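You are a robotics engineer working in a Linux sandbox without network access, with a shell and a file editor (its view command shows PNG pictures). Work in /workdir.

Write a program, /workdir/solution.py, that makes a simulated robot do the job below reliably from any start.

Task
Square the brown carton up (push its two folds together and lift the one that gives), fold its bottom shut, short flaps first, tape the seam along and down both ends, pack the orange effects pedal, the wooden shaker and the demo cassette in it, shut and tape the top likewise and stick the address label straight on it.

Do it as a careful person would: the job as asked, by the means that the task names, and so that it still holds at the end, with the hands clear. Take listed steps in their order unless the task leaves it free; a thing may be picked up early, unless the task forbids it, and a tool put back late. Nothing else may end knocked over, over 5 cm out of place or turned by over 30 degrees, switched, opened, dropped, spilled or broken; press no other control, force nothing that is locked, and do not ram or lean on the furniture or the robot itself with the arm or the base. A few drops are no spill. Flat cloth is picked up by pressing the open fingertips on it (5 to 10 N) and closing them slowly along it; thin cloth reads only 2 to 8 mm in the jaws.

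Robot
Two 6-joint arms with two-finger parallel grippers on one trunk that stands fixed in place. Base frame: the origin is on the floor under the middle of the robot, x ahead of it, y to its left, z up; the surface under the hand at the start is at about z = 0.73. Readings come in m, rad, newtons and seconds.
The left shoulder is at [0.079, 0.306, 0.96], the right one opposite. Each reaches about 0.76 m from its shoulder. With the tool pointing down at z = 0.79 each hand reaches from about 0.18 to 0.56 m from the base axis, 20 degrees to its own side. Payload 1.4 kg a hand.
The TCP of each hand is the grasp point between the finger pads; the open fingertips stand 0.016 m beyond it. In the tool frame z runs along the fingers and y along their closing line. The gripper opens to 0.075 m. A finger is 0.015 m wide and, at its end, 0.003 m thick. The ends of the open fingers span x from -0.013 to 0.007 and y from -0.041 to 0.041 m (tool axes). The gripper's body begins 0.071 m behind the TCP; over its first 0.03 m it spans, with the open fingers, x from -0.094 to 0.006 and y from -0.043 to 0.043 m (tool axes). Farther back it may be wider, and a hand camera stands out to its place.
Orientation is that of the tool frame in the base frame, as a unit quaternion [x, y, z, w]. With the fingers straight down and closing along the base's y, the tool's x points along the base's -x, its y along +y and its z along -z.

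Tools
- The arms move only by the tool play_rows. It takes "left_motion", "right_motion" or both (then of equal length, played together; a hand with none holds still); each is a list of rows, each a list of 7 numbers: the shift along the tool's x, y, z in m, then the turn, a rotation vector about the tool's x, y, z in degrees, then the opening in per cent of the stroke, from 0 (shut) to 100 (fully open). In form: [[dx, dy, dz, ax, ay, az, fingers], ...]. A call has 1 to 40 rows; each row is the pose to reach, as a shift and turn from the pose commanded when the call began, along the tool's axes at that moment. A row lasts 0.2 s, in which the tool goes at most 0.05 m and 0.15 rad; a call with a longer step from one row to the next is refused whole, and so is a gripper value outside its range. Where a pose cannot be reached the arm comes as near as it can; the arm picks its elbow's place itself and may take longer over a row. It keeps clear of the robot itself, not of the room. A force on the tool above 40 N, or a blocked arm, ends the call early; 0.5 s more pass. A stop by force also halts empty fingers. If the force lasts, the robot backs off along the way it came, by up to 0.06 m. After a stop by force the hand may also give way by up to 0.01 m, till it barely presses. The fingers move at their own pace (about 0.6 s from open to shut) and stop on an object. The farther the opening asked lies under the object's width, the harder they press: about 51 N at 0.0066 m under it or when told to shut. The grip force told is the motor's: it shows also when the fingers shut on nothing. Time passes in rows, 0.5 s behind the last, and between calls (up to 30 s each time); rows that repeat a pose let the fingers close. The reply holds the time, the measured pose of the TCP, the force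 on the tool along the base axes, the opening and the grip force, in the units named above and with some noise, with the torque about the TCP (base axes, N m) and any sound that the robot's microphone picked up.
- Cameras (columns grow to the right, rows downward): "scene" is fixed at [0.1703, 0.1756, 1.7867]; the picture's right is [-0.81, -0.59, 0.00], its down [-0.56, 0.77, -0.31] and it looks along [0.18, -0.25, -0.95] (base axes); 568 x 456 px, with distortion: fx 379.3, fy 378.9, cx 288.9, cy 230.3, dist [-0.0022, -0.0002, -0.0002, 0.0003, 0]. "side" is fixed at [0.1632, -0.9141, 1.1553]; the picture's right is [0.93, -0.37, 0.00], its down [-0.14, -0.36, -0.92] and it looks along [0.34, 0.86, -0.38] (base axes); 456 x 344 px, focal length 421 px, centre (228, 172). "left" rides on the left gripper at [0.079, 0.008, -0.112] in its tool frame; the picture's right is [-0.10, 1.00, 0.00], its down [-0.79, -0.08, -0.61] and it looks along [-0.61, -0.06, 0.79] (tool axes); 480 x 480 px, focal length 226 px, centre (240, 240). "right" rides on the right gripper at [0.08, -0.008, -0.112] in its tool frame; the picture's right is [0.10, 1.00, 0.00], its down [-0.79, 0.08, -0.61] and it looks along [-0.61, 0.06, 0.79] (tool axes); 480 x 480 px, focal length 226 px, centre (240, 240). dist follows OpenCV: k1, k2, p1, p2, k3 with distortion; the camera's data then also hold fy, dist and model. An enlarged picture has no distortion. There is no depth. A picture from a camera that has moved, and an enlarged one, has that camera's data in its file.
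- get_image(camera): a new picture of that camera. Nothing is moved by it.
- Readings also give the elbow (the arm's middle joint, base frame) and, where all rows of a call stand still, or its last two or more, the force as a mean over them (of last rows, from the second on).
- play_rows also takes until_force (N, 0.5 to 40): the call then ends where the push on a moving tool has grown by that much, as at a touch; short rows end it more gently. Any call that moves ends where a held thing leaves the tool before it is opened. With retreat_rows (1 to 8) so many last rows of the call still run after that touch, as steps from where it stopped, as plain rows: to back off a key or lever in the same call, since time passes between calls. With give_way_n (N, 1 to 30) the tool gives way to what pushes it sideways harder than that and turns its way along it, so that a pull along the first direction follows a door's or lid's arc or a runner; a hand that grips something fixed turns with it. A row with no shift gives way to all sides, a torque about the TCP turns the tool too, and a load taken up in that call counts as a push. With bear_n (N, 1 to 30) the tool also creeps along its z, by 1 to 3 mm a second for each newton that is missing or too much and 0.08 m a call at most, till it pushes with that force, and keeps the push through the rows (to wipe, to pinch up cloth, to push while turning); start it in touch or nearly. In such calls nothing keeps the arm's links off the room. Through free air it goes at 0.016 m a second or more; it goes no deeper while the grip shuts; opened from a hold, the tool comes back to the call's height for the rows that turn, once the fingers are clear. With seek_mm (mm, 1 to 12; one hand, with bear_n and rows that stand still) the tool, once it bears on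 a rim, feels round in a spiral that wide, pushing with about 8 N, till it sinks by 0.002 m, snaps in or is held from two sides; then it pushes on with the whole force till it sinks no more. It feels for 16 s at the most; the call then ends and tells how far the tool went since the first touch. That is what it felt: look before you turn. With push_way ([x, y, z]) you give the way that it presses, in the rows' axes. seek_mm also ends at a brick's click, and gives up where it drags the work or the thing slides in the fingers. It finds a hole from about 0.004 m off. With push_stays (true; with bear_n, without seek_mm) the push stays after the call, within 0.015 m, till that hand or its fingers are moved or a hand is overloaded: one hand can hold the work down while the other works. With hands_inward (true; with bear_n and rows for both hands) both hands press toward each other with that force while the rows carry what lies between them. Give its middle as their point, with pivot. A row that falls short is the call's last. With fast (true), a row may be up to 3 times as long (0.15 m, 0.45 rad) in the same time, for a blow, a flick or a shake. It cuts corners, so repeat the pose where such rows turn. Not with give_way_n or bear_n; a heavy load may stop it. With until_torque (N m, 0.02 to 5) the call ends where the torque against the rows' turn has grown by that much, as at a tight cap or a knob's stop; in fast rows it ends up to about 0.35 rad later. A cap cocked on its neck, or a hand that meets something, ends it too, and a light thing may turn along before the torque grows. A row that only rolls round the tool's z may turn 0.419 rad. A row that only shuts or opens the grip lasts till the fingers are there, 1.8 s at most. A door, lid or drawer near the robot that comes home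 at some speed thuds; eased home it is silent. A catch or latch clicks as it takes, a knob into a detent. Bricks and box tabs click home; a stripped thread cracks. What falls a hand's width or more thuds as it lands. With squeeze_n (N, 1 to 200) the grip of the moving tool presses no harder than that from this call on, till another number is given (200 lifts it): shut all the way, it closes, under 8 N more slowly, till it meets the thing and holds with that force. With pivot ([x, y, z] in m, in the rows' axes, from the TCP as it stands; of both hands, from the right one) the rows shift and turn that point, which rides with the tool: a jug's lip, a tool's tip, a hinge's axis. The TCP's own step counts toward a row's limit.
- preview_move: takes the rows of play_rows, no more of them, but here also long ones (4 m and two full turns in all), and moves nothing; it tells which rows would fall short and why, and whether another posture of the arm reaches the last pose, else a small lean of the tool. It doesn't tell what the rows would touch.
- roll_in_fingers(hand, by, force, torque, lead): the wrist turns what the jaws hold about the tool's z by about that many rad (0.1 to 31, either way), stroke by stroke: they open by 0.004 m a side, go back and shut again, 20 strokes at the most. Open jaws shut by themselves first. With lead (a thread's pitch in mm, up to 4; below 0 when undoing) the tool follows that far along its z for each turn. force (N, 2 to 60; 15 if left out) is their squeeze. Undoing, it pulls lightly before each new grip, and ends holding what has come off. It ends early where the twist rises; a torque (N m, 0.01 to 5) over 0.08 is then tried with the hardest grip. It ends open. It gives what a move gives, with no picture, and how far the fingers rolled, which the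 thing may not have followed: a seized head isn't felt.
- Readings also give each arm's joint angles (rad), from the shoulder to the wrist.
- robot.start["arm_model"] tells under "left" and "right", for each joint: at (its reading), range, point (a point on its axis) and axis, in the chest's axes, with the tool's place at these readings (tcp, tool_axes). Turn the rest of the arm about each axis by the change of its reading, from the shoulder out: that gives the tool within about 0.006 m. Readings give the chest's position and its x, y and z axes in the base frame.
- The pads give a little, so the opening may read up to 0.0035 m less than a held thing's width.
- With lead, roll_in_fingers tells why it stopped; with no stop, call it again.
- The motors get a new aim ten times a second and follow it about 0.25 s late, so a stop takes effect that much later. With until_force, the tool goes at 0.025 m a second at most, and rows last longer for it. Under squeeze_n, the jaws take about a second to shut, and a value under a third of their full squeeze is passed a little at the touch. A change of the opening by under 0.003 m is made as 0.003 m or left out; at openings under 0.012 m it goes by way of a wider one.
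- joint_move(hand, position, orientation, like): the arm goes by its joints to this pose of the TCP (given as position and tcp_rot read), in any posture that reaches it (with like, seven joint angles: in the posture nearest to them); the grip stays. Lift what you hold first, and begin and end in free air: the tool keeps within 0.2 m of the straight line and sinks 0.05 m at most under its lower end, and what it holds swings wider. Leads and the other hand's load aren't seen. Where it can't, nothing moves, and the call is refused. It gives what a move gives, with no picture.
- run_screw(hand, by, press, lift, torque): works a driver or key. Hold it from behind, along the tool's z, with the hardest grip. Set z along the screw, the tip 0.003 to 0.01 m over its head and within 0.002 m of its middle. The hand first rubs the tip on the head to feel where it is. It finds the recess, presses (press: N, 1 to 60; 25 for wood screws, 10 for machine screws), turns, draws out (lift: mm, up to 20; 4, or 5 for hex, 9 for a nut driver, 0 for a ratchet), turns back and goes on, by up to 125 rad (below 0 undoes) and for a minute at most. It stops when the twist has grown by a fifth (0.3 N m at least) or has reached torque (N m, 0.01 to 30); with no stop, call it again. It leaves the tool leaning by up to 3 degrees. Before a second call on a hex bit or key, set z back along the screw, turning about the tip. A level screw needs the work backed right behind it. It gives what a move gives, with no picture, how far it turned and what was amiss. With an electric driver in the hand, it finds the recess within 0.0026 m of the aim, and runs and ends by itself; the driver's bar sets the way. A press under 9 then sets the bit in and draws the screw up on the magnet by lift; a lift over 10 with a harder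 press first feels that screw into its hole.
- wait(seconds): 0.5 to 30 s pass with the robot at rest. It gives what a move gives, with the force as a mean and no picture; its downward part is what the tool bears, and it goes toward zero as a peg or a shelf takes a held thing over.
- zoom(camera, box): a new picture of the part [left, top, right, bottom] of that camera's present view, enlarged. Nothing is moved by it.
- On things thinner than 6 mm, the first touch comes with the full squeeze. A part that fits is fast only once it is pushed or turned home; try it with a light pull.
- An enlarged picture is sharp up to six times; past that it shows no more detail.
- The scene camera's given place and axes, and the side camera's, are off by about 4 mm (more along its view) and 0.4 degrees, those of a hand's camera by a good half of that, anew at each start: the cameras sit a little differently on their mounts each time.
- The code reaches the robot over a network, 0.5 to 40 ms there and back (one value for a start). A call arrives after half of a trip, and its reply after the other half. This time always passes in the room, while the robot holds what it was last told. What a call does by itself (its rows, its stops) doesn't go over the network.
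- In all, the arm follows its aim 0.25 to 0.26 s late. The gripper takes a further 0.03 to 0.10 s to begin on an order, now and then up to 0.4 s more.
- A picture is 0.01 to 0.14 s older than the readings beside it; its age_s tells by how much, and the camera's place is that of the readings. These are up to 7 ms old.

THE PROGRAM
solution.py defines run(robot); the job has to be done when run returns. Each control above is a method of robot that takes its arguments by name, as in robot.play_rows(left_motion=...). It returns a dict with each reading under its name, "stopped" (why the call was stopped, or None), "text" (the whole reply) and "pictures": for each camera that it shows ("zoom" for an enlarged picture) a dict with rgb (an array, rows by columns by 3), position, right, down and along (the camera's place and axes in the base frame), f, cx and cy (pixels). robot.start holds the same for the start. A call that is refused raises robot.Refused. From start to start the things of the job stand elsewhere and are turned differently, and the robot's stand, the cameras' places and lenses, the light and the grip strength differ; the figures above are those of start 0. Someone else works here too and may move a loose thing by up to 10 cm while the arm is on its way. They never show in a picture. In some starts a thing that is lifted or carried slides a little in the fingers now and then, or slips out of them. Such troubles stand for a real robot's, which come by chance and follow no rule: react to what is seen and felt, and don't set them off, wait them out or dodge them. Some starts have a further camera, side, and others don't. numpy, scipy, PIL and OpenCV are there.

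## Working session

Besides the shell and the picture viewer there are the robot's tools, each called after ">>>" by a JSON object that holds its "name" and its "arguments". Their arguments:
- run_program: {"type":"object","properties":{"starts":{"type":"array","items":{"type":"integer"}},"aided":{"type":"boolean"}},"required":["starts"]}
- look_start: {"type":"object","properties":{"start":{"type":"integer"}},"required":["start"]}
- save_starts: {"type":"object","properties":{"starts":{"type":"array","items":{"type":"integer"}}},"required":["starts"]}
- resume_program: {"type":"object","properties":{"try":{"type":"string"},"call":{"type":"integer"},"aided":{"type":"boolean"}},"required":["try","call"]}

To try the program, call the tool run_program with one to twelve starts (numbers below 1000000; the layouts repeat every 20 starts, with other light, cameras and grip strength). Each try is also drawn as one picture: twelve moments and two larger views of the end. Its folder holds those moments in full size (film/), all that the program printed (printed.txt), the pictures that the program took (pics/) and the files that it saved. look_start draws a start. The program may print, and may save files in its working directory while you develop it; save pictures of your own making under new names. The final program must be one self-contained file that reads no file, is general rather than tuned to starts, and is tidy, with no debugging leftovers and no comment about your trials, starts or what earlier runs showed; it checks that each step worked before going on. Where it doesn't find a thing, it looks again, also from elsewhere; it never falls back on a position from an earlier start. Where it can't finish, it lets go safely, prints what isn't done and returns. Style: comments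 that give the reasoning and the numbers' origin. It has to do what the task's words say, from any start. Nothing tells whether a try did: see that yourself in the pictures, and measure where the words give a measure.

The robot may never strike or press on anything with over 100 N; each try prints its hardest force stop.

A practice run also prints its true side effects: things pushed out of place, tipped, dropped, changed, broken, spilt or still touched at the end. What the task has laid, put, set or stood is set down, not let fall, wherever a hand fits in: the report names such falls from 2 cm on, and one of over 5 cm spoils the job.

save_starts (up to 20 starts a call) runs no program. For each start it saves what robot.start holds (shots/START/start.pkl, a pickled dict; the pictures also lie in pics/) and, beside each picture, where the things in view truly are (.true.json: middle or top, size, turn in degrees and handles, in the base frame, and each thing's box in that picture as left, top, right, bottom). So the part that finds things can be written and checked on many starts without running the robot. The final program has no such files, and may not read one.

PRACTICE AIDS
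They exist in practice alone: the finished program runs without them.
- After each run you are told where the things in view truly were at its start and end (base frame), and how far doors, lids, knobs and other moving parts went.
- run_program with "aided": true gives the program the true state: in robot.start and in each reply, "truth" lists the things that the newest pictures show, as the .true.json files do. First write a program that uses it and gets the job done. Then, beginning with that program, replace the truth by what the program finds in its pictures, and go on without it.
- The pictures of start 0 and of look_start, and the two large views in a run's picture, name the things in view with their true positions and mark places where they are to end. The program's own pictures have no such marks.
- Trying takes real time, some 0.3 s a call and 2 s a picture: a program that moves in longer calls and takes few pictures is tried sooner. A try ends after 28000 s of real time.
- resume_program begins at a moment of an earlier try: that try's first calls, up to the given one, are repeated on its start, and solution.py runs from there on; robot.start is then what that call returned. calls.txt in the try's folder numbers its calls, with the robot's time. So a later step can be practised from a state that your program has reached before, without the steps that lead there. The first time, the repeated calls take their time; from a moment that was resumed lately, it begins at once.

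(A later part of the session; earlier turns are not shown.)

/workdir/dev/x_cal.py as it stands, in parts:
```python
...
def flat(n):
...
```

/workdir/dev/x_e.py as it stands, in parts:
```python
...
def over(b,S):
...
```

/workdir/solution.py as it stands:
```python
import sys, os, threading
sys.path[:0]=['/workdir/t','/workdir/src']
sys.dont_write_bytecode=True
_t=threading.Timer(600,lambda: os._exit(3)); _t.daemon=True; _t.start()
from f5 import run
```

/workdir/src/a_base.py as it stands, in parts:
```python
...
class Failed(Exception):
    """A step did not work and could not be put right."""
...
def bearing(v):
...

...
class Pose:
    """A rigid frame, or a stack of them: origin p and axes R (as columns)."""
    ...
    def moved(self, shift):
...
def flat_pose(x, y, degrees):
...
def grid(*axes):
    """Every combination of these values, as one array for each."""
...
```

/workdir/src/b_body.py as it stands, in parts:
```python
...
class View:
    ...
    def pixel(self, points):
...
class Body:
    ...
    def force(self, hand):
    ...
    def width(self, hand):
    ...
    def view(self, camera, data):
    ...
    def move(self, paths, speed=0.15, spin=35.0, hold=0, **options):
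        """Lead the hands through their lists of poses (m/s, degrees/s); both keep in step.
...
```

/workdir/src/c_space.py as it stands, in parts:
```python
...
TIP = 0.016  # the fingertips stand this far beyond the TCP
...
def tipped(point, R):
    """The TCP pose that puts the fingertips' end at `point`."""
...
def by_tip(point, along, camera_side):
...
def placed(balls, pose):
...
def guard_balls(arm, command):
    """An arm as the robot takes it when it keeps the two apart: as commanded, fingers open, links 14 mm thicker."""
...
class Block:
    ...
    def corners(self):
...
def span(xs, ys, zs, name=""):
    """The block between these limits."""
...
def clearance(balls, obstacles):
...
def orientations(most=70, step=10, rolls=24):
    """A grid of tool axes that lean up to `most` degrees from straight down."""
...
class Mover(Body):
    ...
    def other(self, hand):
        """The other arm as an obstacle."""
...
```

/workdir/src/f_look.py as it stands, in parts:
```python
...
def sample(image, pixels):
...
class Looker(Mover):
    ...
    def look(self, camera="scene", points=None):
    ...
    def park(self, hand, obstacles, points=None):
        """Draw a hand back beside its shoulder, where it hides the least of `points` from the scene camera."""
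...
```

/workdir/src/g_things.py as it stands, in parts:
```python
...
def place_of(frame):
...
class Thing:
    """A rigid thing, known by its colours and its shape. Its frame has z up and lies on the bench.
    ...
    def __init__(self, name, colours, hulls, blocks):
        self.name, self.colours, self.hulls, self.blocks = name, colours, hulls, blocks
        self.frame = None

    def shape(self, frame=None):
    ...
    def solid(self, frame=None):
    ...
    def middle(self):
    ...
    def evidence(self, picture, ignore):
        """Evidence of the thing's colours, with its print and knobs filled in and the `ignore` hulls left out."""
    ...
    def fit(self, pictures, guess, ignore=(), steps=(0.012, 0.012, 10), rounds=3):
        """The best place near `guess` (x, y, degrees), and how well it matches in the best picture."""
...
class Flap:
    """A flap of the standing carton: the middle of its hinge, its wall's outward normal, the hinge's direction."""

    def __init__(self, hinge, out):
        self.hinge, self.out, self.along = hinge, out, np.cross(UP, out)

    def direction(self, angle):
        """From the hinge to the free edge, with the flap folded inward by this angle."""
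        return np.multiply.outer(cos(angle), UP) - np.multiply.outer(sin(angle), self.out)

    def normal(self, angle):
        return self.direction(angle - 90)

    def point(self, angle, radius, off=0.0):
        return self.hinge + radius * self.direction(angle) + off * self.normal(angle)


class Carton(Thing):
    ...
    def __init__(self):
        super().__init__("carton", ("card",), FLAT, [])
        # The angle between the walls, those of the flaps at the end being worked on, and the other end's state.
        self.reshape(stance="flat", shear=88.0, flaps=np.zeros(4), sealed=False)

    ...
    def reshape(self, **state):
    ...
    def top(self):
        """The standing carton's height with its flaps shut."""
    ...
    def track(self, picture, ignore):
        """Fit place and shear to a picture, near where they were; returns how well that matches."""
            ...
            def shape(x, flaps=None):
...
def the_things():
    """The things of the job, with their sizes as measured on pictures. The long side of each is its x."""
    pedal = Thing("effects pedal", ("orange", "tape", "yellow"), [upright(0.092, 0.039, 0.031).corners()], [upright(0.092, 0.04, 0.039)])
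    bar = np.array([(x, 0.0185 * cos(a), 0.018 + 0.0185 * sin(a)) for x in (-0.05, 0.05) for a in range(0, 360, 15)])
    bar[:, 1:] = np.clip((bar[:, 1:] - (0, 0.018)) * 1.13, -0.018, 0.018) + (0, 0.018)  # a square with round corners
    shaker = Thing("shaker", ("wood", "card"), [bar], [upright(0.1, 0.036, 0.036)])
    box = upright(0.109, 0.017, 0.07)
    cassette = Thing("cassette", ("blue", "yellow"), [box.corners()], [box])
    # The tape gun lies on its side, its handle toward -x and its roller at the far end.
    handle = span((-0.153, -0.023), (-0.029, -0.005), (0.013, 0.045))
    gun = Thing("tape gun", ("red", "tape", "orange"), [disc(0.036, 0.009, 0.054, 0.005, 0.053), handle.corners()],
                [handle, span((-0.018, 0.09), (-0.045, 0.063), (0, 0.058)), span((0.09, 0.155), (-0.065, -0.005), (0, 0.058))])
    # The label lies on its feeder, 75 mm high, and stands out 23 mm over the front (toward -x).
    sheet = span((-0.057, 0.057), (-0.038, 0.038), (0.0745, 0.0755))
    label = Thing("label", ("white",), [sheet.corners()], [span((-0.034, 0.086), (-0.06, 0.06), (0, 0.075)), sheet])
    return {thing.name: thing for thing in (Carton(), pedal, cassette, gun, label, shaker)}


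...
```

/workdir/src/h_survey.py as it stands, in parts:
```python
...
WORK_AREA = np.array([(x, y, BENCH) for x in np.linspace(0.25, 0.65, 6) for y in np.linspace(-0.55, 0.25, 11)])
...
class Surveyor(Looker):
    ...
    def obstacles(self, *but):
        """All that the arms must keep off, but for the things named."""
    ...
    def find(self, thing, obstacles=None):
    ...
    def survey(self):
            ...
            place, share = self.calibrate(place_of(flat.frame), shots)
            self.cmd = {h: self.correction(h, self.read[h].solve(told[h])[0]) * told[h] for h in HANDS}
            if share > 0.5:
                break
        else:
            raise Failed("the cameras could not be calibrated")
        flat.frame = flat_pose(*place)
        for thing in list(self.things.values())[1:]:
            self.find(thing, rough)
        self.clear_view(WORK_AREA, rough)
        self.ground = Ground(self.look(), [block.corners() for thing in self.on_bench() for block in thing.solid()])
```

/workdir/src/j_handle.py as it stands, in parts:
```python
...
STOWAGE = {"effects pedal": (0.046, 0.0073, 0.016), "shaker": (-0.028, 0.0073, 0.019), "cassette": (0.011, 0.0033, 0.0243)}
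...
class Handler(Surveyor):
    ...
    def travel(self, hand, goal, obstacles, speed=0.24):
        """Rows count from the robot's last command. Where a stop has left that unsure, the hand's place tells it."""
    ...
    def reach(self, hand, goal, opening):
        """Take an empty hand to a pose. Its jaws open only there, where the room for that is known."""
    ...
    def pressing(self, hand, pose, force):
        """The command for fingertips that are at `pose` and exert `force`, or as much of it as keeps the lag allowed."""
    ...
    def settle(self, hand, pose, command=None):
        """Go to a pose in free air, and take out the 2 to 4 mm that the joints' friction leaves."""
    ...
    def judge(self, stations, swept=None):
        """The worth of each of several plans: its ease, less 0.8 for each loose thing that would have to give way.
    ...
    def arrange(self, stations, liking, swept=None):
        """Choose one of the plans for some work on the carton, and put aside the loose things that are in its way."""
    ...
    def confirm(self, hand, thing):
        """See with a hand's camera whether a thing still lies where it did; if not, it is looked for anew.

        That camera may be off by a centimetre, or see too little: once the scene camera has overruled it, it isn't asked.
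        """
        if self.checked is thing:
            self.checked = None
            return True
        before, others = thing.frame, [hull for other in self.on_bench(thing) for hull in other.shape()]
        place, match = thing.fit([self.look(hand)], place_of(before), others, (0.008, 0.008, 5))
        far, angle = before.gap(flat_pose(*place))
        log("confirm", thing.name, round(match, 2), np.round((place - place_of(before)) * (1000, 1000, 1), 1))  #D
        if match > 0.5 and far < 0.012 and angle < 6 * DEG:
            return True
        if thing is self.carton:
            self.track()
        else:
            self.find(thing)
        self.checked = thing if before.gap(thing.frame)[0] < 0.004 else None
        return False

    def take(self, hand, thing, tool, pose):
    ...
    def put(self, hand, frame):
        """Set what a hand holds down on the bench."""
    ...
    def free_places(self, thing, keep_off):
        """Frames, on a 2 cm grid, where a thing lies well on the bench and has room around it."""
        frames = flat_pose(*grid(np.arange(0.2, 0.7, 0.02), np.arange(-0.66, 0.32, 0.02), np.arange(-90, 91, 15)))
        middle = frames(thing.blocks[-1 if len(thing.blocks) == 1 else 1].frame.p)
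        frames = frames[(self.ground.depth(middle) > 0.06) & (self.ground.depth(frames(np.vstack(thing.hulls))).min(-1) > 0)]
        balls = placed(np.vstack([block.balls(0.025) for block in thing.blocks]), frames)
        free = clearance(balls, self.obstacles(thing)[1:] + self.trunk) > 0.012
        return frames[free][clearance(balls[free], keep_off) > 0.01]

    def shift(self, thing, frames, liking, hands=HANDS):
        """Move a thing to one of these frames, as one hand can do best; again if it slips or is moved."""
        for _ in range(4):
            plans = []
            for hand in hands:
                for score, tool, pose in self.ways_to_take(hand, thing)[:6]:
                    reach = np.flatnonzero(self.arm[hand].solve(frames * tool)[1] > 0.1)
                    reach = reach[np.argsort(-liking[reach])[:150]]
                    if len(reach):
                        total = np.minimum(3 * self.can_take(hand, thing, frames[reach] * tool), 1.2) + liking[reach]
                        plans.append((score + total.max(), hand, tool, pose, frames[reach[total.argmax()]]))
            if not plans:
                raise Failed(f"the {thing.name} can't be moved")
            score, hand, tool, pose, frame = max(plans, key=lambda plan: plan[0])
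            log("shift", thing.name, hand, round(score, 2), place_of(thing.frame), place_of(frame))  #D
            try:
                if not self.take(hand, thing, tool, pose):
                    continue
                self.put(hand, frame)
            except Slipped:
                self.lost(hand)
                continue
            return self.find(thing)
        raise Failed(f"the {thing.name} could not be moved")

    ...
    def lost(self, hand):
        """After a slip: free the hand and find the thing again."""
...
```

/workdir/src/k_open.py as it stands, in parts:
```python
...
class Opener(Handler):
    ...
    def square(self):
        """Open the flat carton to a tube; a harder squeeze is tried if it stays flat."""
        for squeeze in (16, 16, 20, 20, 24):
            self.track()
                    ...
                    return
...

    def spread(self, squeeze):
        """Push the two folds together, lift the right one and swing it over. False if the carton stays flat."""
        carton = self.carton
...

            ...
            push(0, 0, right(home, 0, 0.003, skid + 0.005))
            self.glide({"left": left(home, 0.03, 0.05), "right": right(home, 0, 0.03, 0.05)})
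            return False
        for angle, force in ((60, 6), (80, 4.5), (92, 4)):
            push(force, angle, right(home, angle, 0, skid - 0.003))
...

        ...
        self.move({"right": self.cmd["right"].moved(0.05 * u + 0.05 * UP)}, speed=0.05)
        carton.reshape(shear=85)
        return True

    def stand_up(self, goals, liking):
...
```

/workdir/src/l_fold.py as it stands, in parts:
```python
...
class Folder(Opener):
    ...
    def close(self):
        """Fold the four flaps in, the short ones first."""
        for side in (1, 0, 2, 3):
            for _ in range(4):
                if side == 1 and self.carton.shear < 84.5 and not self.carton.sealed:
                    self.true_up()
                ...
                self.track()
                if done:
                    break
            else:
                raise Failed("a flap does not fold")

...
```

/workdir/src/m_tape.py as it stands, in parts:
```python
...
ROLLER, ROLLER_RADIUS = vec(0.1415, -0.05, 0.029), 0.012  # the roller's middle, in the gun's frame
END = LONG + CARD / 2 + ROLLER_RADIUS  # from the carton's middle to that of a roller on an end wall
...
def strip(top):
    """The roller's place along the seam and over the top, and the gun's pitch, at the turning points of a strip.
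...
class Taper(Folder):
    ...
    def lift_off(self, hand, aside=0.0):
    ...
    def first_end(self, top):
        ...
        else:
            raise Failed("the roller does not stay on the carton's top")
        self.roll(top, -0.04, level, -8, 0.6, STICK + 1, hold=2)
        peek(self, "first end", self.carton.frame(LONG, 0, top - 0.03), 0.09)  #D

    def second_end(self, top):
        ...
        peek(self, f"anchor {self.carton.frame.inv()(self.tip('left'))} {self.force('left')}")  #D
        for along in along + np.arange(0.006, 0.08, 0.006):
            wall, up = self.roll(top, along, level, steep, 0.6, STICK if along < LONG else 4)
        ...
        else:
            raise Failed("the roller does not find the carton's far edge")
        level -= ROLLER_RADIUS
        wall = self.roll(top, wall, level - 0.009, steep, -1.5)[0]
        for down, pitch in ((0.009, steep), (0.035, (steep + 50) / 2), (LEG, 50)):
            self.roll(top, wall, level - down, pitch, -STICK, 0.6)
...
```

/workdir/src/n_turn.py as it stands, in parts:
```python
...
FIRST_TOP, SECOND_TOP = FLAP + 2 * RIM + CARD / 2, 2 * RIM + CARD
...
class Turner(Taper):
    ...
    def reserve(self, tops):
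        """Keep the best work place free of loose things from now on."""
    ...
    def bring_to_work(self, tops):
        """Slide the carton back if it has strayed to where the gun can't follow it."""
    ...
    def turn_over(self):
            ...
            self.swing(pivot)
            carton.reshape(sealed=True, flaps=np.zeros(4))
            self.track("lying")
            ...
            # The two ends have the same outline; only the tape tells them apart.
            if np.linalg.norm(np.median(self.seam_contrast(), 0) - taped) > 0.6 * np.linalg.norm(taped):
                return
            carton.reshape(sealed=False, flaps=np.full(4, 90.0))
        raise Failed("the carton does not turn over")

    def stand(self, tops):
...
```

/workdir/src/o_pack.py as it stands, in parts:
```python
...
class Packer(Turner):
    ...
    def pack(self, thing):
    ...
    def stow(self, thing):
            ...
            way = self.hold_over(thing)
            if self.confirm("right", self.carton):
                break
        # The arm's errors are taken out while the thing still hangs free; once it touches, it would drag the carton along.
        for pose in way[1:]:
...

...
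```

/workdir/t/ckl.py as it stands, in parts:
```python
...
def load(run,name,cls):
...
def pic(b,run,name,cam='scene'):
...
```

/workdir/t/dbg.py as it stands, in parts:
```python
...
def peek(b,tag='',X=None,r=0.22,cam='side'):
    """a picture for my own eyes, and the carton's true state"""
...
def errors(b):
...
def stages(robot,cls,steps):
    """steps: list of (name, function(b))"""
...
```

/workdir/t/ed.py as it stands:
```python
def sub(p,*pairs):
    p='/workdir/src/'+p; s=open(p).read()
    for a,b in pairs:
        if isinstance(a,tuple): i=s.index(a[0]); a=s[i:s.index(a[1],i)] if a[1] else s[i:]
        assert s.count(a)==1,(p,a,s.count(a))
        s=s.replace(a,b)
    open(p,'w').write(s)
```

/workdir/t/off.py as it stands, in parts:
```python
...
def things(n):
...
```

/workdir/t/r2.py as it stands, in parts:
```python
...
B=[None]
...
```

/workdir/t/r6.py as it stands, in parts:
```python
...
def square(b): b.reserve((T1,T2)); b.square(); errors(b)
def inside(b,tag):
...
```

View /workdir/v/a.png

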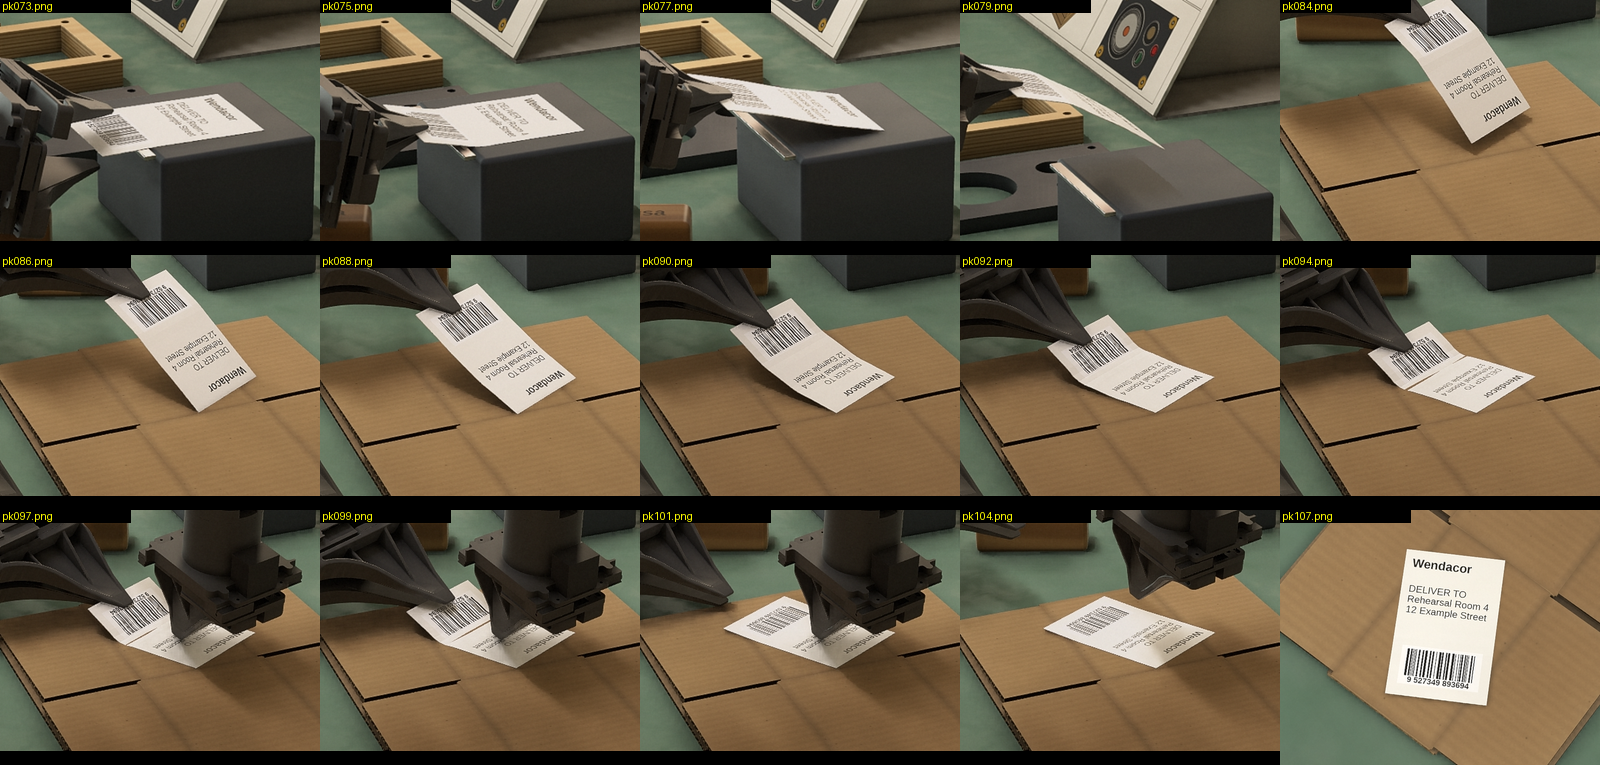

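```bash
cd /workdir/t; cat > ../src/p_label.py <<'E'
from o_pack import *

LABEL = vec(0.057, 0.038, 0.075)  # half its length and width, and its height on the feeder
LABEL_BITE = 0.014  # of the 23 mm that stand out
LABEL_PLACE = vec(0, -0.03, 0)  # on the carton's top: on the near flap, as the sheet shows it, 10 mm from the edge


def label_hold(tip, lean, camera):
    """The tool, pointing along the label's x, with one finger over its end and one under it."""
    return by_tip(tip, xyz(sin(lean), 0, -cos(lean)), xyz(0, camera, 0))


class Labeller(Packer):
    """Sticks the label on."""

    def label(self):
        camera = self.take_label()
        self.track()
        frame = self.carton.frame * Pose(LABEL_PLACE + self.carton.top() * UP)
        self.lay_label(frame, camera)
        self.press_label(frame)
        self.track()
        if not self.labelled():
            raise Failed("the label is not straight on the carton")

    def take_label(self):
        """Pinch the end that stands out of the feeder with the left hand and draw the label off; returns the camera's side."""
        label = self.things["label"]
        lean, camera = grid(np.arange(50, 81, 5), (-1, 1))
        for _ in range(4):
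            poses, back = label.frame * label_hold(vec(LABEL_BITE - LABEL[0], 0, LABEL[2]), lean, camera), -label.frame.R[:, 0]
            shifts = (0.05 * back, 0 * UP, 0.03 * back + 0.08 * UP)
            k = self.arrange([("left", poses.moved(shift), 0.036, self.carton.solid()) for shift in shifts], lean / 100)
            log("label", lean[k], camera[k])  #D
            self.reach("left", poses[k].moved(shifts[0]), 0.036)
            self.settle("left", poses[k].moved(shifts[0]))
            if not self.confirm("left", label):
                continue
            self.settle("left", poses[k])
            self.move({"left": [0.0]}, hold=4, squeeze_n=200)
            self.move({"left": [poses[k].moved(0.01 * back + 0.03 * UP), poses[k].moved(shifts[2])]}, speed=0.04, hold=1)
            peek(self, "label up", label.middle() + 0.04 * UP, 0.1)  #D
            # Paper is too thin for the jaws to tell; the hand's camera sees it hang from them.
            picture = self.look("left")
            hanging = self.pose("left")(xyz(vec(-0.02, 0, 0.02), 0, TIP + 0.025))
            log("label white", sample(picture.evidence("white"), picture.view.pixel(hanging)))  #D
            self.load["left"] = span((-0.038, 0.038), (-0.02, 0.02), (TIP, TIP + 0.1)).balls(0.02)
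            return camera[k]
        raise Failed("the label could not be taken")

    def lay_label(self, frame, camera):
        """Touch down with the far end, which hangs at 45 degrees, and lay the label back from there."""
        free = 0.98 * (2 * LABEL[0] - LABEL_BITE)  # it bends a little

        def holding_at(slope, rise=0.0):
            # Leaning more than this, the gripper's body would meet the carton.
            return frame * label_hold(xyz(LABEL[0] - 0.005 - free * cos(slope), 0, free * sin(slope) + rise), 58, camera)

        self.travel("left", holding_at(45, 0.04), self.obstacles(), 0.15)
        self.settle("left", holding_at(45, 0.015))
        peek(self, "label over", frame.p, 0.12)  #D
        offset = self.cmd["left"].p - holding_at(45, 0.015).p
        self.move({"left": [holding_at(slope).moved(offset) for slope in (40, 30, 20, 10, 4)]}, speed=0.03, hold=1)
        self.load["left"] = np.zeros((0, 4))

    def press_label(self, frame):
        """Pin the label with the right hand while the left one, whose finger the glue holds, draws out; then press it all over."""
        poses = tipped(frame(0.015, 0, 0), orientations(40))
        apart = clearance(guard_balls(self.arm["right"], poses), [self.other("right")])
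        stations = [("right", poses.moved(frame.R @ shift), 0.0, []) for shift in ((0, 0, 0.05), (0.035, 0, 0), (-0.065, 0, 0))]
        pose = poses[int((self.judge(stations)[0] + np.minimum(apart / 0.02, 2) - poses.R[:, 2, 2]).argmax())]
        self.reach("right", pose.moved(0.05 * UP), 0.0)
        self.move({"right": [pose, self.pressing("right", pose, -6 * UP)]}, speed=0.06, hold=2)
        peek(self, f"label pinned {self.force('right')}", frame.p, 0.12)  #D
        drawn = self.cmd["left"].moved(frame.R @ (-0.04, 0, 0.004))
        self.move({"left": [0.008] * 5 + [drawn, drawn.moved(frame.R @ (-0.03, 0, 0.05))]}, speed=0.04)
        self.lift_off("right")
        self.park("left", self.obstacles(), np.vstack(self.carton.shape()))
        # Rubbing would drag the light carton along, so it is dabbed.
        for x, y in zip(*grid(np.linspace(0.046, -0.046, 5), (-0.02, 0.02))):
            spot = pose.moved(frame.R @ (x - 0.015, y, 0))
            self.move({"right": [spot.moved(0.012 * UP), spot, self.pressing("right", spot, -7 * UP)]}, speed=0.08, hold=2)
            self.move({"right": spot.moved(0.012 * UP)}, speed=0.1)
        self.lift_off("right")

    def labelled(self):
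        """Whether the scene camera sees the label wholly on the carton's top, and within 5 degrees of square to it."""
        carton = self.carton
        sheet = Thing("label", ("white",), [span((-LABEL[0], LABEL[0]), (-LABEL[1], LABEL[1]), carton.top() + vec(0, 0.001)).corners()], [])
        place, match = sheet.fit([self.look("scene", np.vstack(carton.shape()))], place_of(carton.frame * Pose(LABEL_PLACE)))
        on_top = carton.frame.inv() * flat_pose(*place)
        log("labelled", round(match, 2), np.round(place_of(on_top) * (1000, 1000, 1), 1))  #D
        return match > 0.7 and abs(place_of(on_top)[2]) < 5 and (np.abs(on_top(sheet.hulls[0]))[:, :2] < vec(LONG, SHORT) + CARD).all()
E
cat > ../src/q_job.py <<'E'
from p_label import *


class Worker(Labeller):
    """The whole job."""

    def steps(self):
        """Each step goes on from whatever it finds, so it can be tried again."""
        both = (FIRST_TOP, SECOND_TOP)
        return [("find the things", self.survey),
                ("square the carton up", lambda: (self.reserve(both), self.square())),
                ("stand it up", lambda: self.stand(both)),
                ("fold its bottom shut", self.shut),
                ("tape the bottom", self.seal),
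                ("turn it over", self.turn_over),
                *[(f"pack the {name}", lambda name=name: self.pack(self.things[name])) for name in STOWAGE],
                ("fold its top shut", self.shut),
                ("tape the top", self.seal),
                ("stick the label on", self.label),
                ("put the tape gun back", self.tidy)]

    def shut(self):
        self.close()
        self.bring_to_work((self.carton.top(),))

    def tidy(self):
        """Lay the tape gun where it was found, or as near to that as the carton lets it."""
        gun = self.things["tape gun"]
        self.find(gun)
        far, angle = gun.frame.gap(gun.home)
        if far > 0.025 or angle > 15 * DEG:
            shifts = flat_pose(*grid((-0.02, 0, 0.02), (-0.02, 0, 0.02), (-15, 0, 15)))
            frames = gun.home * Pose(shifts.p - BENCH * UP, shifts.R)
            frames = frames[self.has_room(gun, frames)]
            self.shift(gun, frames, -10 * np.linalg.norm(frames.p - gun.home.p, axis=1) - np.abs(bearing((gun.home.inv() * frames).R[..., 0])) / 50)
        for hand in HANDS:
            self.park(hand, self.obstacles(), np.vstack(self.carton.shape()))

    def withdraw(self):
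        """Set down what the hands hold, and take them clear."""
        for hand in HANDS:
            if hand not in self.held:
                now = self.pose(hand)
                self.move({hand: [now] + [self.width(hand) + 0.01] * 3 + [now * Pose(-0.04 * UP)]}, speed=0.06, squeeze_n=200)
                self.load[hand] = np.zeros((0, 4))
                self.park(hand, self.obstacles(), WORK_AREA)
        for hand, (thing, _) in list(self.held.items()):
            if self.width(hand) < 0.01:
                self.lost(hand)
            else:
                self.put(hand, self.last_seen)

    def attempt(self, step):
        """Try a step up to three times; returns what went wrong the last time, or None."""
        for again in range(3):
            try:
                if again:
                    self.withdraw()
                    if self.carton.frame is not None:
                        self.track("flat", "lying", "standing")
                step()
                return None
            except Exception as trouble:  # whatever it is, the hands must not be left in the work
                log("TROUBLE", traceback.format_exc()[-700:])  #D
                failure = trouble
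        return failure


def run(robot):
    worker = Worker(robot)
    steps = worker.steps()
    for k, (_, step) in enumerate(steps):
        failure = worker.attempt(step)
        if failure:
            worker.attempt(worker.withdraw)
            print(f"Stopped, because {failure}. Not done: " + "; ".join(name for name, _ in steps[k:]) + ".")
            return
    print("The carton is packed, taped and labelled.")
E
python3 - <<'E'
from ed import sub
sub('j_handle.py',
(('''        balls = placed(np.vstack([block.balls(0.025) for block in thing.blocks]), frames)''','''    def shift('''),'''        return frames[self.has_room(thing, frames, keep_off)]

    def has_room(self, thing, frames, keep_off=()):
        balls = placed(np.vstack([block.balls(0.025) for block in thing.blocks]), frames)
        free = clearance(balls, self.obstacles(thing)[1:] + self.trunk) > 0.012
        free[free] = clearance(balls[free], keep_off) > 0.01
        return free

'''))
sub('g_things.py',('''        self.frame = None
''','''        self.frame = self.home = None  # where it is (None in a hand or in the carton), and where it was first seen
'''))
sub('h_survey.py',('''            self.find(thing, rough)
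''','''            self.find(thing, rough)
            thing.home = thing.frame
'''))
sub('k_open.py',('''            self.track()
            if self.spread(squeeze):
                self.track("flat")
                if self.carton.stance == "lying":
                    return
''','''            self.track("flat", "lying")
            if self.carton.stance != "flat":
                return
            self.spread(squeeze)
'''),("(16, 16, 20, 20, 24)","(16, 16, 20, 20, 24, 24)"),
('''lift the right one and swing it over. False if the carton stays flat."""''','''lift the right one and swing it over, unless the carton stays flat."""'''),
('''carton):
            return False
''','''carton):
            return
'''),('''0.03, 0.05)})
            return False
''','''0.03, 0.05)})
            return
'''),('''        carton.reshape(shear=85)
        return True
''','''        carton.reshape(shear=85)
'''))
sub('l_fold.py',('''        for side in (1, 0, 2, 3):
            for _ in range(4):
''','''        for side in (1, 0, 2, 3)[self.carton.folded:]:
            for _ in range(4):
'''),('''                if done:
                    break
''','''                if done:
                    self.carton.folded += 1
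                    break
'''))
sub('g_things.py',('''        # The angle between the walls, those of the flaps at the end being worked on, and the other end's state.
        self.reshape(stance="flat", shear=88.0, flaps=np.zeros(4), sealed=False)''','''        # The angle between the walls; those of the flaps at the end being worked on, and how many of them have been
        # folded; whether the other end is shut.
        self.reshape(stance="flat", shear=88.0, flaps=np.zeros(4), folded=0, sealed=False)'''))
sub('n_turn.py',("carton.reshape(sealed=True, flaps=np.zeros(4))","carton.reshape(sealed=True, flaps=np.zeros(4), folded=0)"),
('''np.linalg.norm(taped):
                return
''','''np.linalg.norm(taped):
                self.reserve((SECOND_TOP,))
                return self.bring_to_work((SECOND_TOP,))
'''))
sub('m_tape.py',('''                break
        else:
            raise Failed("the roller does not stay on the carton's top")
''','''                break
        else:
            level = ROLLER_RADIUS  # with the tape stuck on, the only way out is to go on and cut it
'''),('''                break
        else:
            raise Failed("the roller does not find the carton's far edge")
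''','''                break
'''),
("for along in along + np.arange(0.006, 0.08, 0.006):","for along in np.arange(along + 0.006, END + 0.015, 0.006):"))
E
cat > r7.py <<'E'
from r6 import *
import q_job
from q_job import *
q_job.traceback=traceback
class Dev(Worker):
    def __init__(s,r): super().__init__(r); B[0]=s
TAGS='survey square stand close1 seal1 turn pedal shaker cassette close2 seal2 label tidy'.split()
def stage(k):
    def f(b):
        bad=b.attempt(b.steps()[k][1])
        if k==0: errors(b)
        if k==8: inside(b,'all')
        if bad: raise bad
    return f
STEPS=[(t,stage(k)) for k,t in enumerate(TAGS)]
def run(robot): stages(robot,Dev,STEPS)
E
cat > ../build.py <<'E'
"""Concatenate src/*.py into one self-contained file."""
import glob, re, sys
parts=[]
for f in sorted(glob.glob('/workdir/src/[a-z]_*.py')):
    lines=[l for l in open(f).read().split('\n') if not l.rstrip().endswith('#D') and not re.match(r'from [a-z]_\w+ import \*',l)]
    parts.append('\n'.join(lines).strip('\n'))
head=open('/workdir/src/HEAD.txt').read()
open(sys.argv[1] if len(sys.argv)>1 else '/workdir/solution.py','w').write(head+'\n\n\n'.join(parts)+'\n')
E
cat > ../src/HEAD.txt <<'E'
"""Squares a flat carton up, tapes its bottom, packs three things, tapes its top and labels it.

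The file builds up in layers: geometry and the arms' kinematics; the robot's controls; planning round obstacles; seeing;
the things of the job; and then one class for each stage of the work. Lengths are in m, angles in degrees unless they
are a joint's, forces in N.
"""
E
cd ..; python3 build.py /tmp/s.py; python3 -c "import ast;ast.parse(open('/tmp/s.py').read())"; python3 -m pyflakes /tmp/s.py 2>&1 | head; grep -n "def clearance" -A8 src/c_space.py; grep -n "^def gaps" -A8 src/c_space.py
cat > t/p15.py <<'E'
from ckl import *
from q_job import *
builtins.carton_truth=lambda b:''
b=load('090_start10','close1',Worker)
b.carton.reshape(sealed=True,flaps=np.full(4,90.)); g=b.things['tape gun']; g.home=g.frame; g.frame=flat_pose(0.58,-0.52,-90)
b.look=lambda c='scene',p=None: pic(b,'090_start10','278_zoom')
try: b.label()
except Failed as e: print(e)
b.tidy(); b.withdraw()
E
cd t; timeout 300 python3 p15.py; cd ..; ./go.sh r7 4000
```

```text
python3.13: No module named pyflakes
119:def clearance(balls, obstacles):
120-    return gaps(balls, obstacles).min(-1)
121-
122-
123-def orientations(most=70, step=10, rolls=24):
124-    """A grid of tool axes that lean up to `most` degrees from straight down."""
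125-    leans = [turn(heading(azimuth), lean) for lean in np.arange(0, most + 1, step)
126-             for azimuth in np.linspace(0, 360, max(1, round(360 * sin(lean) / step)), endpoint=False)]
127-    upright = aim(-UP, heading(np.arange(rolls) * 360 / rolls))
108:def gaps(balls, obstacles):
109-    """Each ball's gap to the nearest obstacle, up to 0.1 m."""
110-    least = np.full(balls.shape[:-1], 0.1)
111-    flat = balls.reshape(-1, 4)
112-    low, high = flat[:, :3].min(0), flat[:, :3].max(0)
113-    for thing in obstacles:
114-        if thing.distance((low + high) / 2) < np.linalg.norm(high - low) / 2 + 0.1:
115-            least = np.minimum(least, thing.distance(balls[..., :3]) - balls[..., 3])
116-    return least
arrange 1 0.14 0.54 [0.14, 0.29, 1.0]
label 50 1
label white [-1. -1. -1.]
labelled 0.0 [  0. -30.  -0.]
the label is not straight on the carton
shift tape gun right 2.85 [  0.58  -0.52 -90.  ] [ 0.6453 -0.5131 -2.2599]
 taken tape gun right 0.022 [ 0.5   0.   -0.87]
resync right 0.03 0.09
```

```bash
cd /workdir && cat go.sh && cat t/r7.py && cat solution.py | head -30 && wc -l src/*.py && cat sm.sh lg.sh
```

```text
#!/bin/bash
# go.sh module [seconds] : make solution.py a stub that runs t/<module>.run, with a watchdog
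cat > /workdir/solution.py <<EOT
import sys, os, threading
sys.path[:0]=['/workdir/t','/workdir/src']
sys.dont_write_bytecode=True
_t=threading.Timer(${2:-1500},lambda: os._exit(3)); _t.daemon=True; _t.start()
from $1 import run
EOT
from r6 import *
import q_job
from q_job import *
q_job.traceback=traceback
class Dev(Worker):
    def __init__(s,r): super().__init__(r); B[0]=s
TAGS='survey square stand close1 seal1 turn pedal shaker cassette close2 seal2 label tidy'.split()
def stage(k):
    def f(b):
        bad=b.attempt(b.steps()[k][1])
        if k==0: errors(b)
        if k==8: inside(b,'all')
        if bad: raise bad
    return f
STEPS=[(t,stage(k)) for k,t in enumerate(TAGS)]
def run(robot): stages(robot,Dev,STEPS)
import sys, os, threading
sys.path[:0]=['/workdir/t','/workdir/src']
sys.dont_write_bytecode=True
_t=threading.Timer(4000,lambda: os._exit(3)); _t.daemon=True; _t.start()
from r7 import run
   216 src/a_base.py
   146 src/b_body.py
   261 src/c_space.py
   107 src/d_sight.py
    14 src/e_sizes.py
   168 src/f_look.py
   265 src/g_things.py
   145 src/h_survey.py
   325 src/j_handle.py
   172 src/k_open.py
   228 src/l_fold.py
   229 src/m_tape.py
   117 src/n_turn.py
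    56 src/o_pack.py
    93 src/p_label.py
    78 src/q_job.py
  2620 total
#!/bin/bash
# sm.sh [lines]: marks and the end of each log of the newest run
n=$(ls -d /workdir/runs/*/ | sort | tail -1 | xargs basename | cut -c1-3)
for d in /workdir/runs/${n}_*; do echo "== $(basename $d): $(awk '{printf "%s:%s ",$1,$2}' $d/marks.txt 2>/dev/null)"; grep -v " push \| roll \|^places\|^resume\|^ *[~^]\+$\|^$\|^  File\|^    \|^arrange\|^Traceback" $d/log.txt | tail -${1:-6} | cut -c1-${2:-170}; done
#!/bin/bash
# lg.sh [pattern to drop]: logs of the newest run (all its starts)
n=$(ls -d /workdir/runs/*/ | sort | tail -1 | xargs basename | cut -c1-3)
for d in /workdir/runs/${n}_*; do echo "== $d"; grep -v "${1:- push \| roll \|^places\|^resume}" $d/log.txt | cut -c1-${2:-170}; done
```

```bash
cd /workdir && cat src/q_job.py src/p_label.py
```

```text
from p_label import *


class Worker(Labeller):
    """The whole job."""

    def steps(self):
        """Each step goes on from whatever it finds, so it can be tried again."""
        both = (FIRST_TOP, SECOND_TOP)
        return [("find the things", self.survey),
                ("square the carton up", lambda: (self.reserve(both), self.square())),
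                ("stand it up", lambda: self.stand(both)),
                ("fold its bottom shut", self.shut),
                ("tape the bottom", self.seal),
                ("turn it over", self.turn_over),
                *[(f"pack the {name}", lambda name=name: self.pack(self.things[name])) for name in STOWAGE],
                ("fold its top shut", self.shut),
                ("tape the top", self.seal),
                ("stick the label on", self.label),
                ("put the tape gun back", self.tidy)]

    def shut(self):
        self.close()
        self.bring_to_work((self.carton.top(),))

    def tidy(self):
        """Lay the tape gun where it was found, or as near to that as the carton lets it."""
        gun = self.things["tape gun"]
        self.find(gun)
        far, angle = gun.frame.gap(gun.home)
        if far > 0.025 or angle > 15 * DEG:
            shifts = flat_pose(*grid((-0.02, 0, 0.02), (-0.02, 0, 0.02), (-15, 0, 15)))
            frames = gun.home * Pose(shifts.p - BENCH * UP, shifts.R)
            frames = frames[self.has_room(gun, frames)]
            self.shift(gun, frames, -10 * np.linalg.norm(frames.p - gun.home.p, axis=1) - np.abs(bearing((gun.home.inv() * frames).R[..., 0])) / 50)
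        for hand in HANDS:
            self.park(hand, self.obstacles(), np.vstack(self.carton.shape()))

    def withdraw(self):
        """Set down what the hands hold, and take them clear."""
        for hand in HANDS:
            if hand not in self.held:
                now = self.pose(hand)
                self.move({hand: [now] + [self.width(hand) + 0.01] * 3 + [now * Pose(-0.04 * UP)]}, speed=0.06, squeeze_n=200)
                self.load[hand] = np.zeros((0, 4))
                self.park(hand, self.obstacles(), WORK_AREA)
        for hand, (thing, _) in list(self.held.items()):
            if self.width(hand) < 0.01:
                self.lost(hand)
            else:
                self.put(hand, self.last_seen)

    def attempt(self, step):
        """Try a step up to three times; returns what went wrong the last time, or None."""
        for again in range(3):
            try:
                if again:
                    self.withdraw()
                    if self.carton.frame is not None:
                        self.track("flat", "lying", "standing")
                step()
                return None
            except Exception as trouble:  # whatever it is, the hands must not be left in the work
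                log("TROUBLE", traceback.format_exc()[-700:])  #D
                failure = trouble
        return failure


def run(robot):
    worker = Worker(robot)
    steps = worker.steps()
    for k, (_, step) in enumerate(steps):
        failure = worker.attempt(step)
        if failure:
            worker.attempt(worker.withdraw)
            print(f"Stopped, because {failure}. Not done: " + "; ".join(name for name, _ in steps[k:]) + ".")
            return
    print("The carton is packed, taped and labelled.")
from o_pack import *

LABEL = vec(0.057, 0.038, 0.075)  # half its length and width, and its height on the feeder
LABEL_BITE = 0.014  # of the 23 mm that stand out
LABEL_PLACE = vec(0, -0.03, 0)  # on the carton's top: on the near flap, as the sheet shows it, 10 mm from the edge


def label_hold(tip, lean, camera):
    """The tool, pointing along the label's x, with one finger over its end and one under it."""
    return by_tip(tip, xyz(sin(lean), 0, -cos(lean)), xyz(0, camera, 0))


class Labeller(Packer):
    """Sticks the label on."""

    def label(self):
        camera = self.take_label()
        self.track()
        frame = self.carton.frame * Pose(LABEL_PLACE + self.carton.top() * UP)
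        self.lay_label(frame, camera)
        self.press_label(frame)
        self.track()
        if not self.labelled():
            raise Failed("the label is not straight on the carton")

    def take_label(self):
        """Pinch the end that stands out of the feeder with the left hand and draw the label off; returns the camera's side."""
        label = self.things["label"]
        lean, camera = grid(np.arange(50, 81, 5), (-1, 1))
        for _ in range(4):
            poses, back = label.frame * label_hold(vec(LABEL_BITE - LABEL[0], 0, LABEL[2]), lean, camera), -label.frame.R[:, 0]
            shifts = (0.05 * back, 0 * UP, 0.03 * back + 0.08 * UP)
            k = self.arrange([("left", poses.moved(shift), 0.036, self.carton.solid()) for shift in shifts], lean / 100)
            log("label", lean[k], camera[k])  #D
            self.reach("left", poses[k].moved(shifts[0]), 0.036)
            self.settle("left", poses[k].moved(shifts[0]))
            if not self.confirm("left", label):
                continue
            self.settle("left", poses[k])
            self.move({"left": [0.0]}, hold=4, squeeze_n=200)
            self.move({"left": [poses[k].moved(0.01 * back + 0.03 * UP), poses[k].moved(shifts[2])]}, speed=0.04, hold=1)
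            peek(self, "label up", label.middle() + 0.04 * UP, 0.1)  #D
            # Paper is too thin for the jaws to tell; the hand's camera sees it hang from them.
            picture = self.look("left")
            hanging = self.pose("left")(xyz(vec(-0.02, 0, 0.02), 0, TIP + 0.025))
            log("label white", sample(picture.evidence("white"), picture.view.pixel(hanging)))  #D
            self.load["left"] = span((-0.038, 0.038), (-0.02, 0.02), (TIP, TIP + 0.1)).balls(0.02)
            return camera[k]
        raise Failed("the label could not be taken")

    def lay_label(self, frame, camera):
        """Touch down with the far end, which hangs at 45 degrees, and lay the label back from there."""
        free = 0.98 * (2 * LABEL[0] - LABEL_BITE)  # it bends a little

        def holding_at(slope, rise=0.0):
            # Leaning more than this, the gripper's body would meet the carton.
            return frame * label_hold(xyz(LABEL[0] - 0.005 - free * cos(slope), 0, free * sin(slope) + rise), 58, camera)

        self.travel("left", holding_at(45, 0.04), self.obstacles(), 0.15)
        self.settle("left", holding_at(45, 0.015))
        peek(self, "label over", frame.p, 0.12)  #D
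        offset = self.cmd["left"].p - holding_at(45, 0.015).p
        self.move({"left": [holding_at(slope).moved(offset) for slope in (40, 30, 20, 10, 4)]}, speed=0.03, hold=1)
        self.load["left"] = np.zeros((0, 4))

    def press_label(self, frame):
        """Pin the label with the right hand while the left one, whose finger the glue holds, draws out; then press it all over."""
        poses = tipped(frame(0.015, 0, 0), orientations(40))
        apart = clearance(guard_balls(self.arm["right"], poses), [self.other("right")])
        stations = [("right", poses.moved(frame.R @ shift), 0.0, []) for shift in ((0, 0, 0.05), (0.035, 0, 0), (-0.065, 0, 0))]
        pose = poses[int((self.judge(stations)[0] + np.minimum(apart / 0.02, 2) - poses.R[:, 2, 2]).argmax())]
        self.reach("right", pose.moved(0.05 * UP), 0.0)
        self.move({"right": [pose, self.pressing("right", pose, -6 * UP)]}, speed=0.06, hold=2)
        peek(self, f"label pinned {self.force('right')}", frame.p, 0.12)  #D
        drawn = self.cmd["left"].moved(frame.R @ (-0.04, 0, 0.004))
        self.move({"left": [0.008] * 5 + [drawn, drawn.moved(frame.R @ (-0.03, 0, 0.05))]}, speed=0.04)
        self.lift_off("right")
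        self.park("left", self.obstacles(), np.vstack(self.carton.shape()))
        # Rubbing would drag the light carton along, so it is dabbed.
        for x, y in zip(*grid(np.linspace(0.046, -0.046, 5), (-0.02, 0.02))):
            spot = pose.moved(frame.R @ (x - 0.015, y, 0))
            self.move({"right": [spot.moved(0.012 * UP), spot, self.pressing("right", spot, -7 * UP)]}, speed=0.08, hold=2)
            self.move({"right": spot.moved(0.012 * UP)}, speed=0.1)
        self.lift_off("right")

    def labelled(self):
        """Whether the scene camera sees the label wholly on the carton's top, and within 5 degrees of square to it."""
        carton = self.carton
        sheet = Thing("label", ("white",), [span((-LABEL[0], LABEL[0]), (-LABEL[1], LABEL[1]), carton.top() + vec(0, 0.001)).corners()], [])
        place, match = sheet.fit([self.look("scene", np.vstack(carton.shape()))], place_of(carton.frame * Pose(LABEL_PLACE)))
        on_top = carton.frame.inv() * flat_pose(*place)
        log("labelled", round(match, 2), np.round(place_of(on_top) * (1000, 1000, 1), 1))  #D
        return match > 0.7 and abs(place_of(on_top)[2]) < 5 and (np.abs(on_top(sheet.hulls[0]))[:, :2] < vec(LONG, SHORT) + CARD).all()
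```

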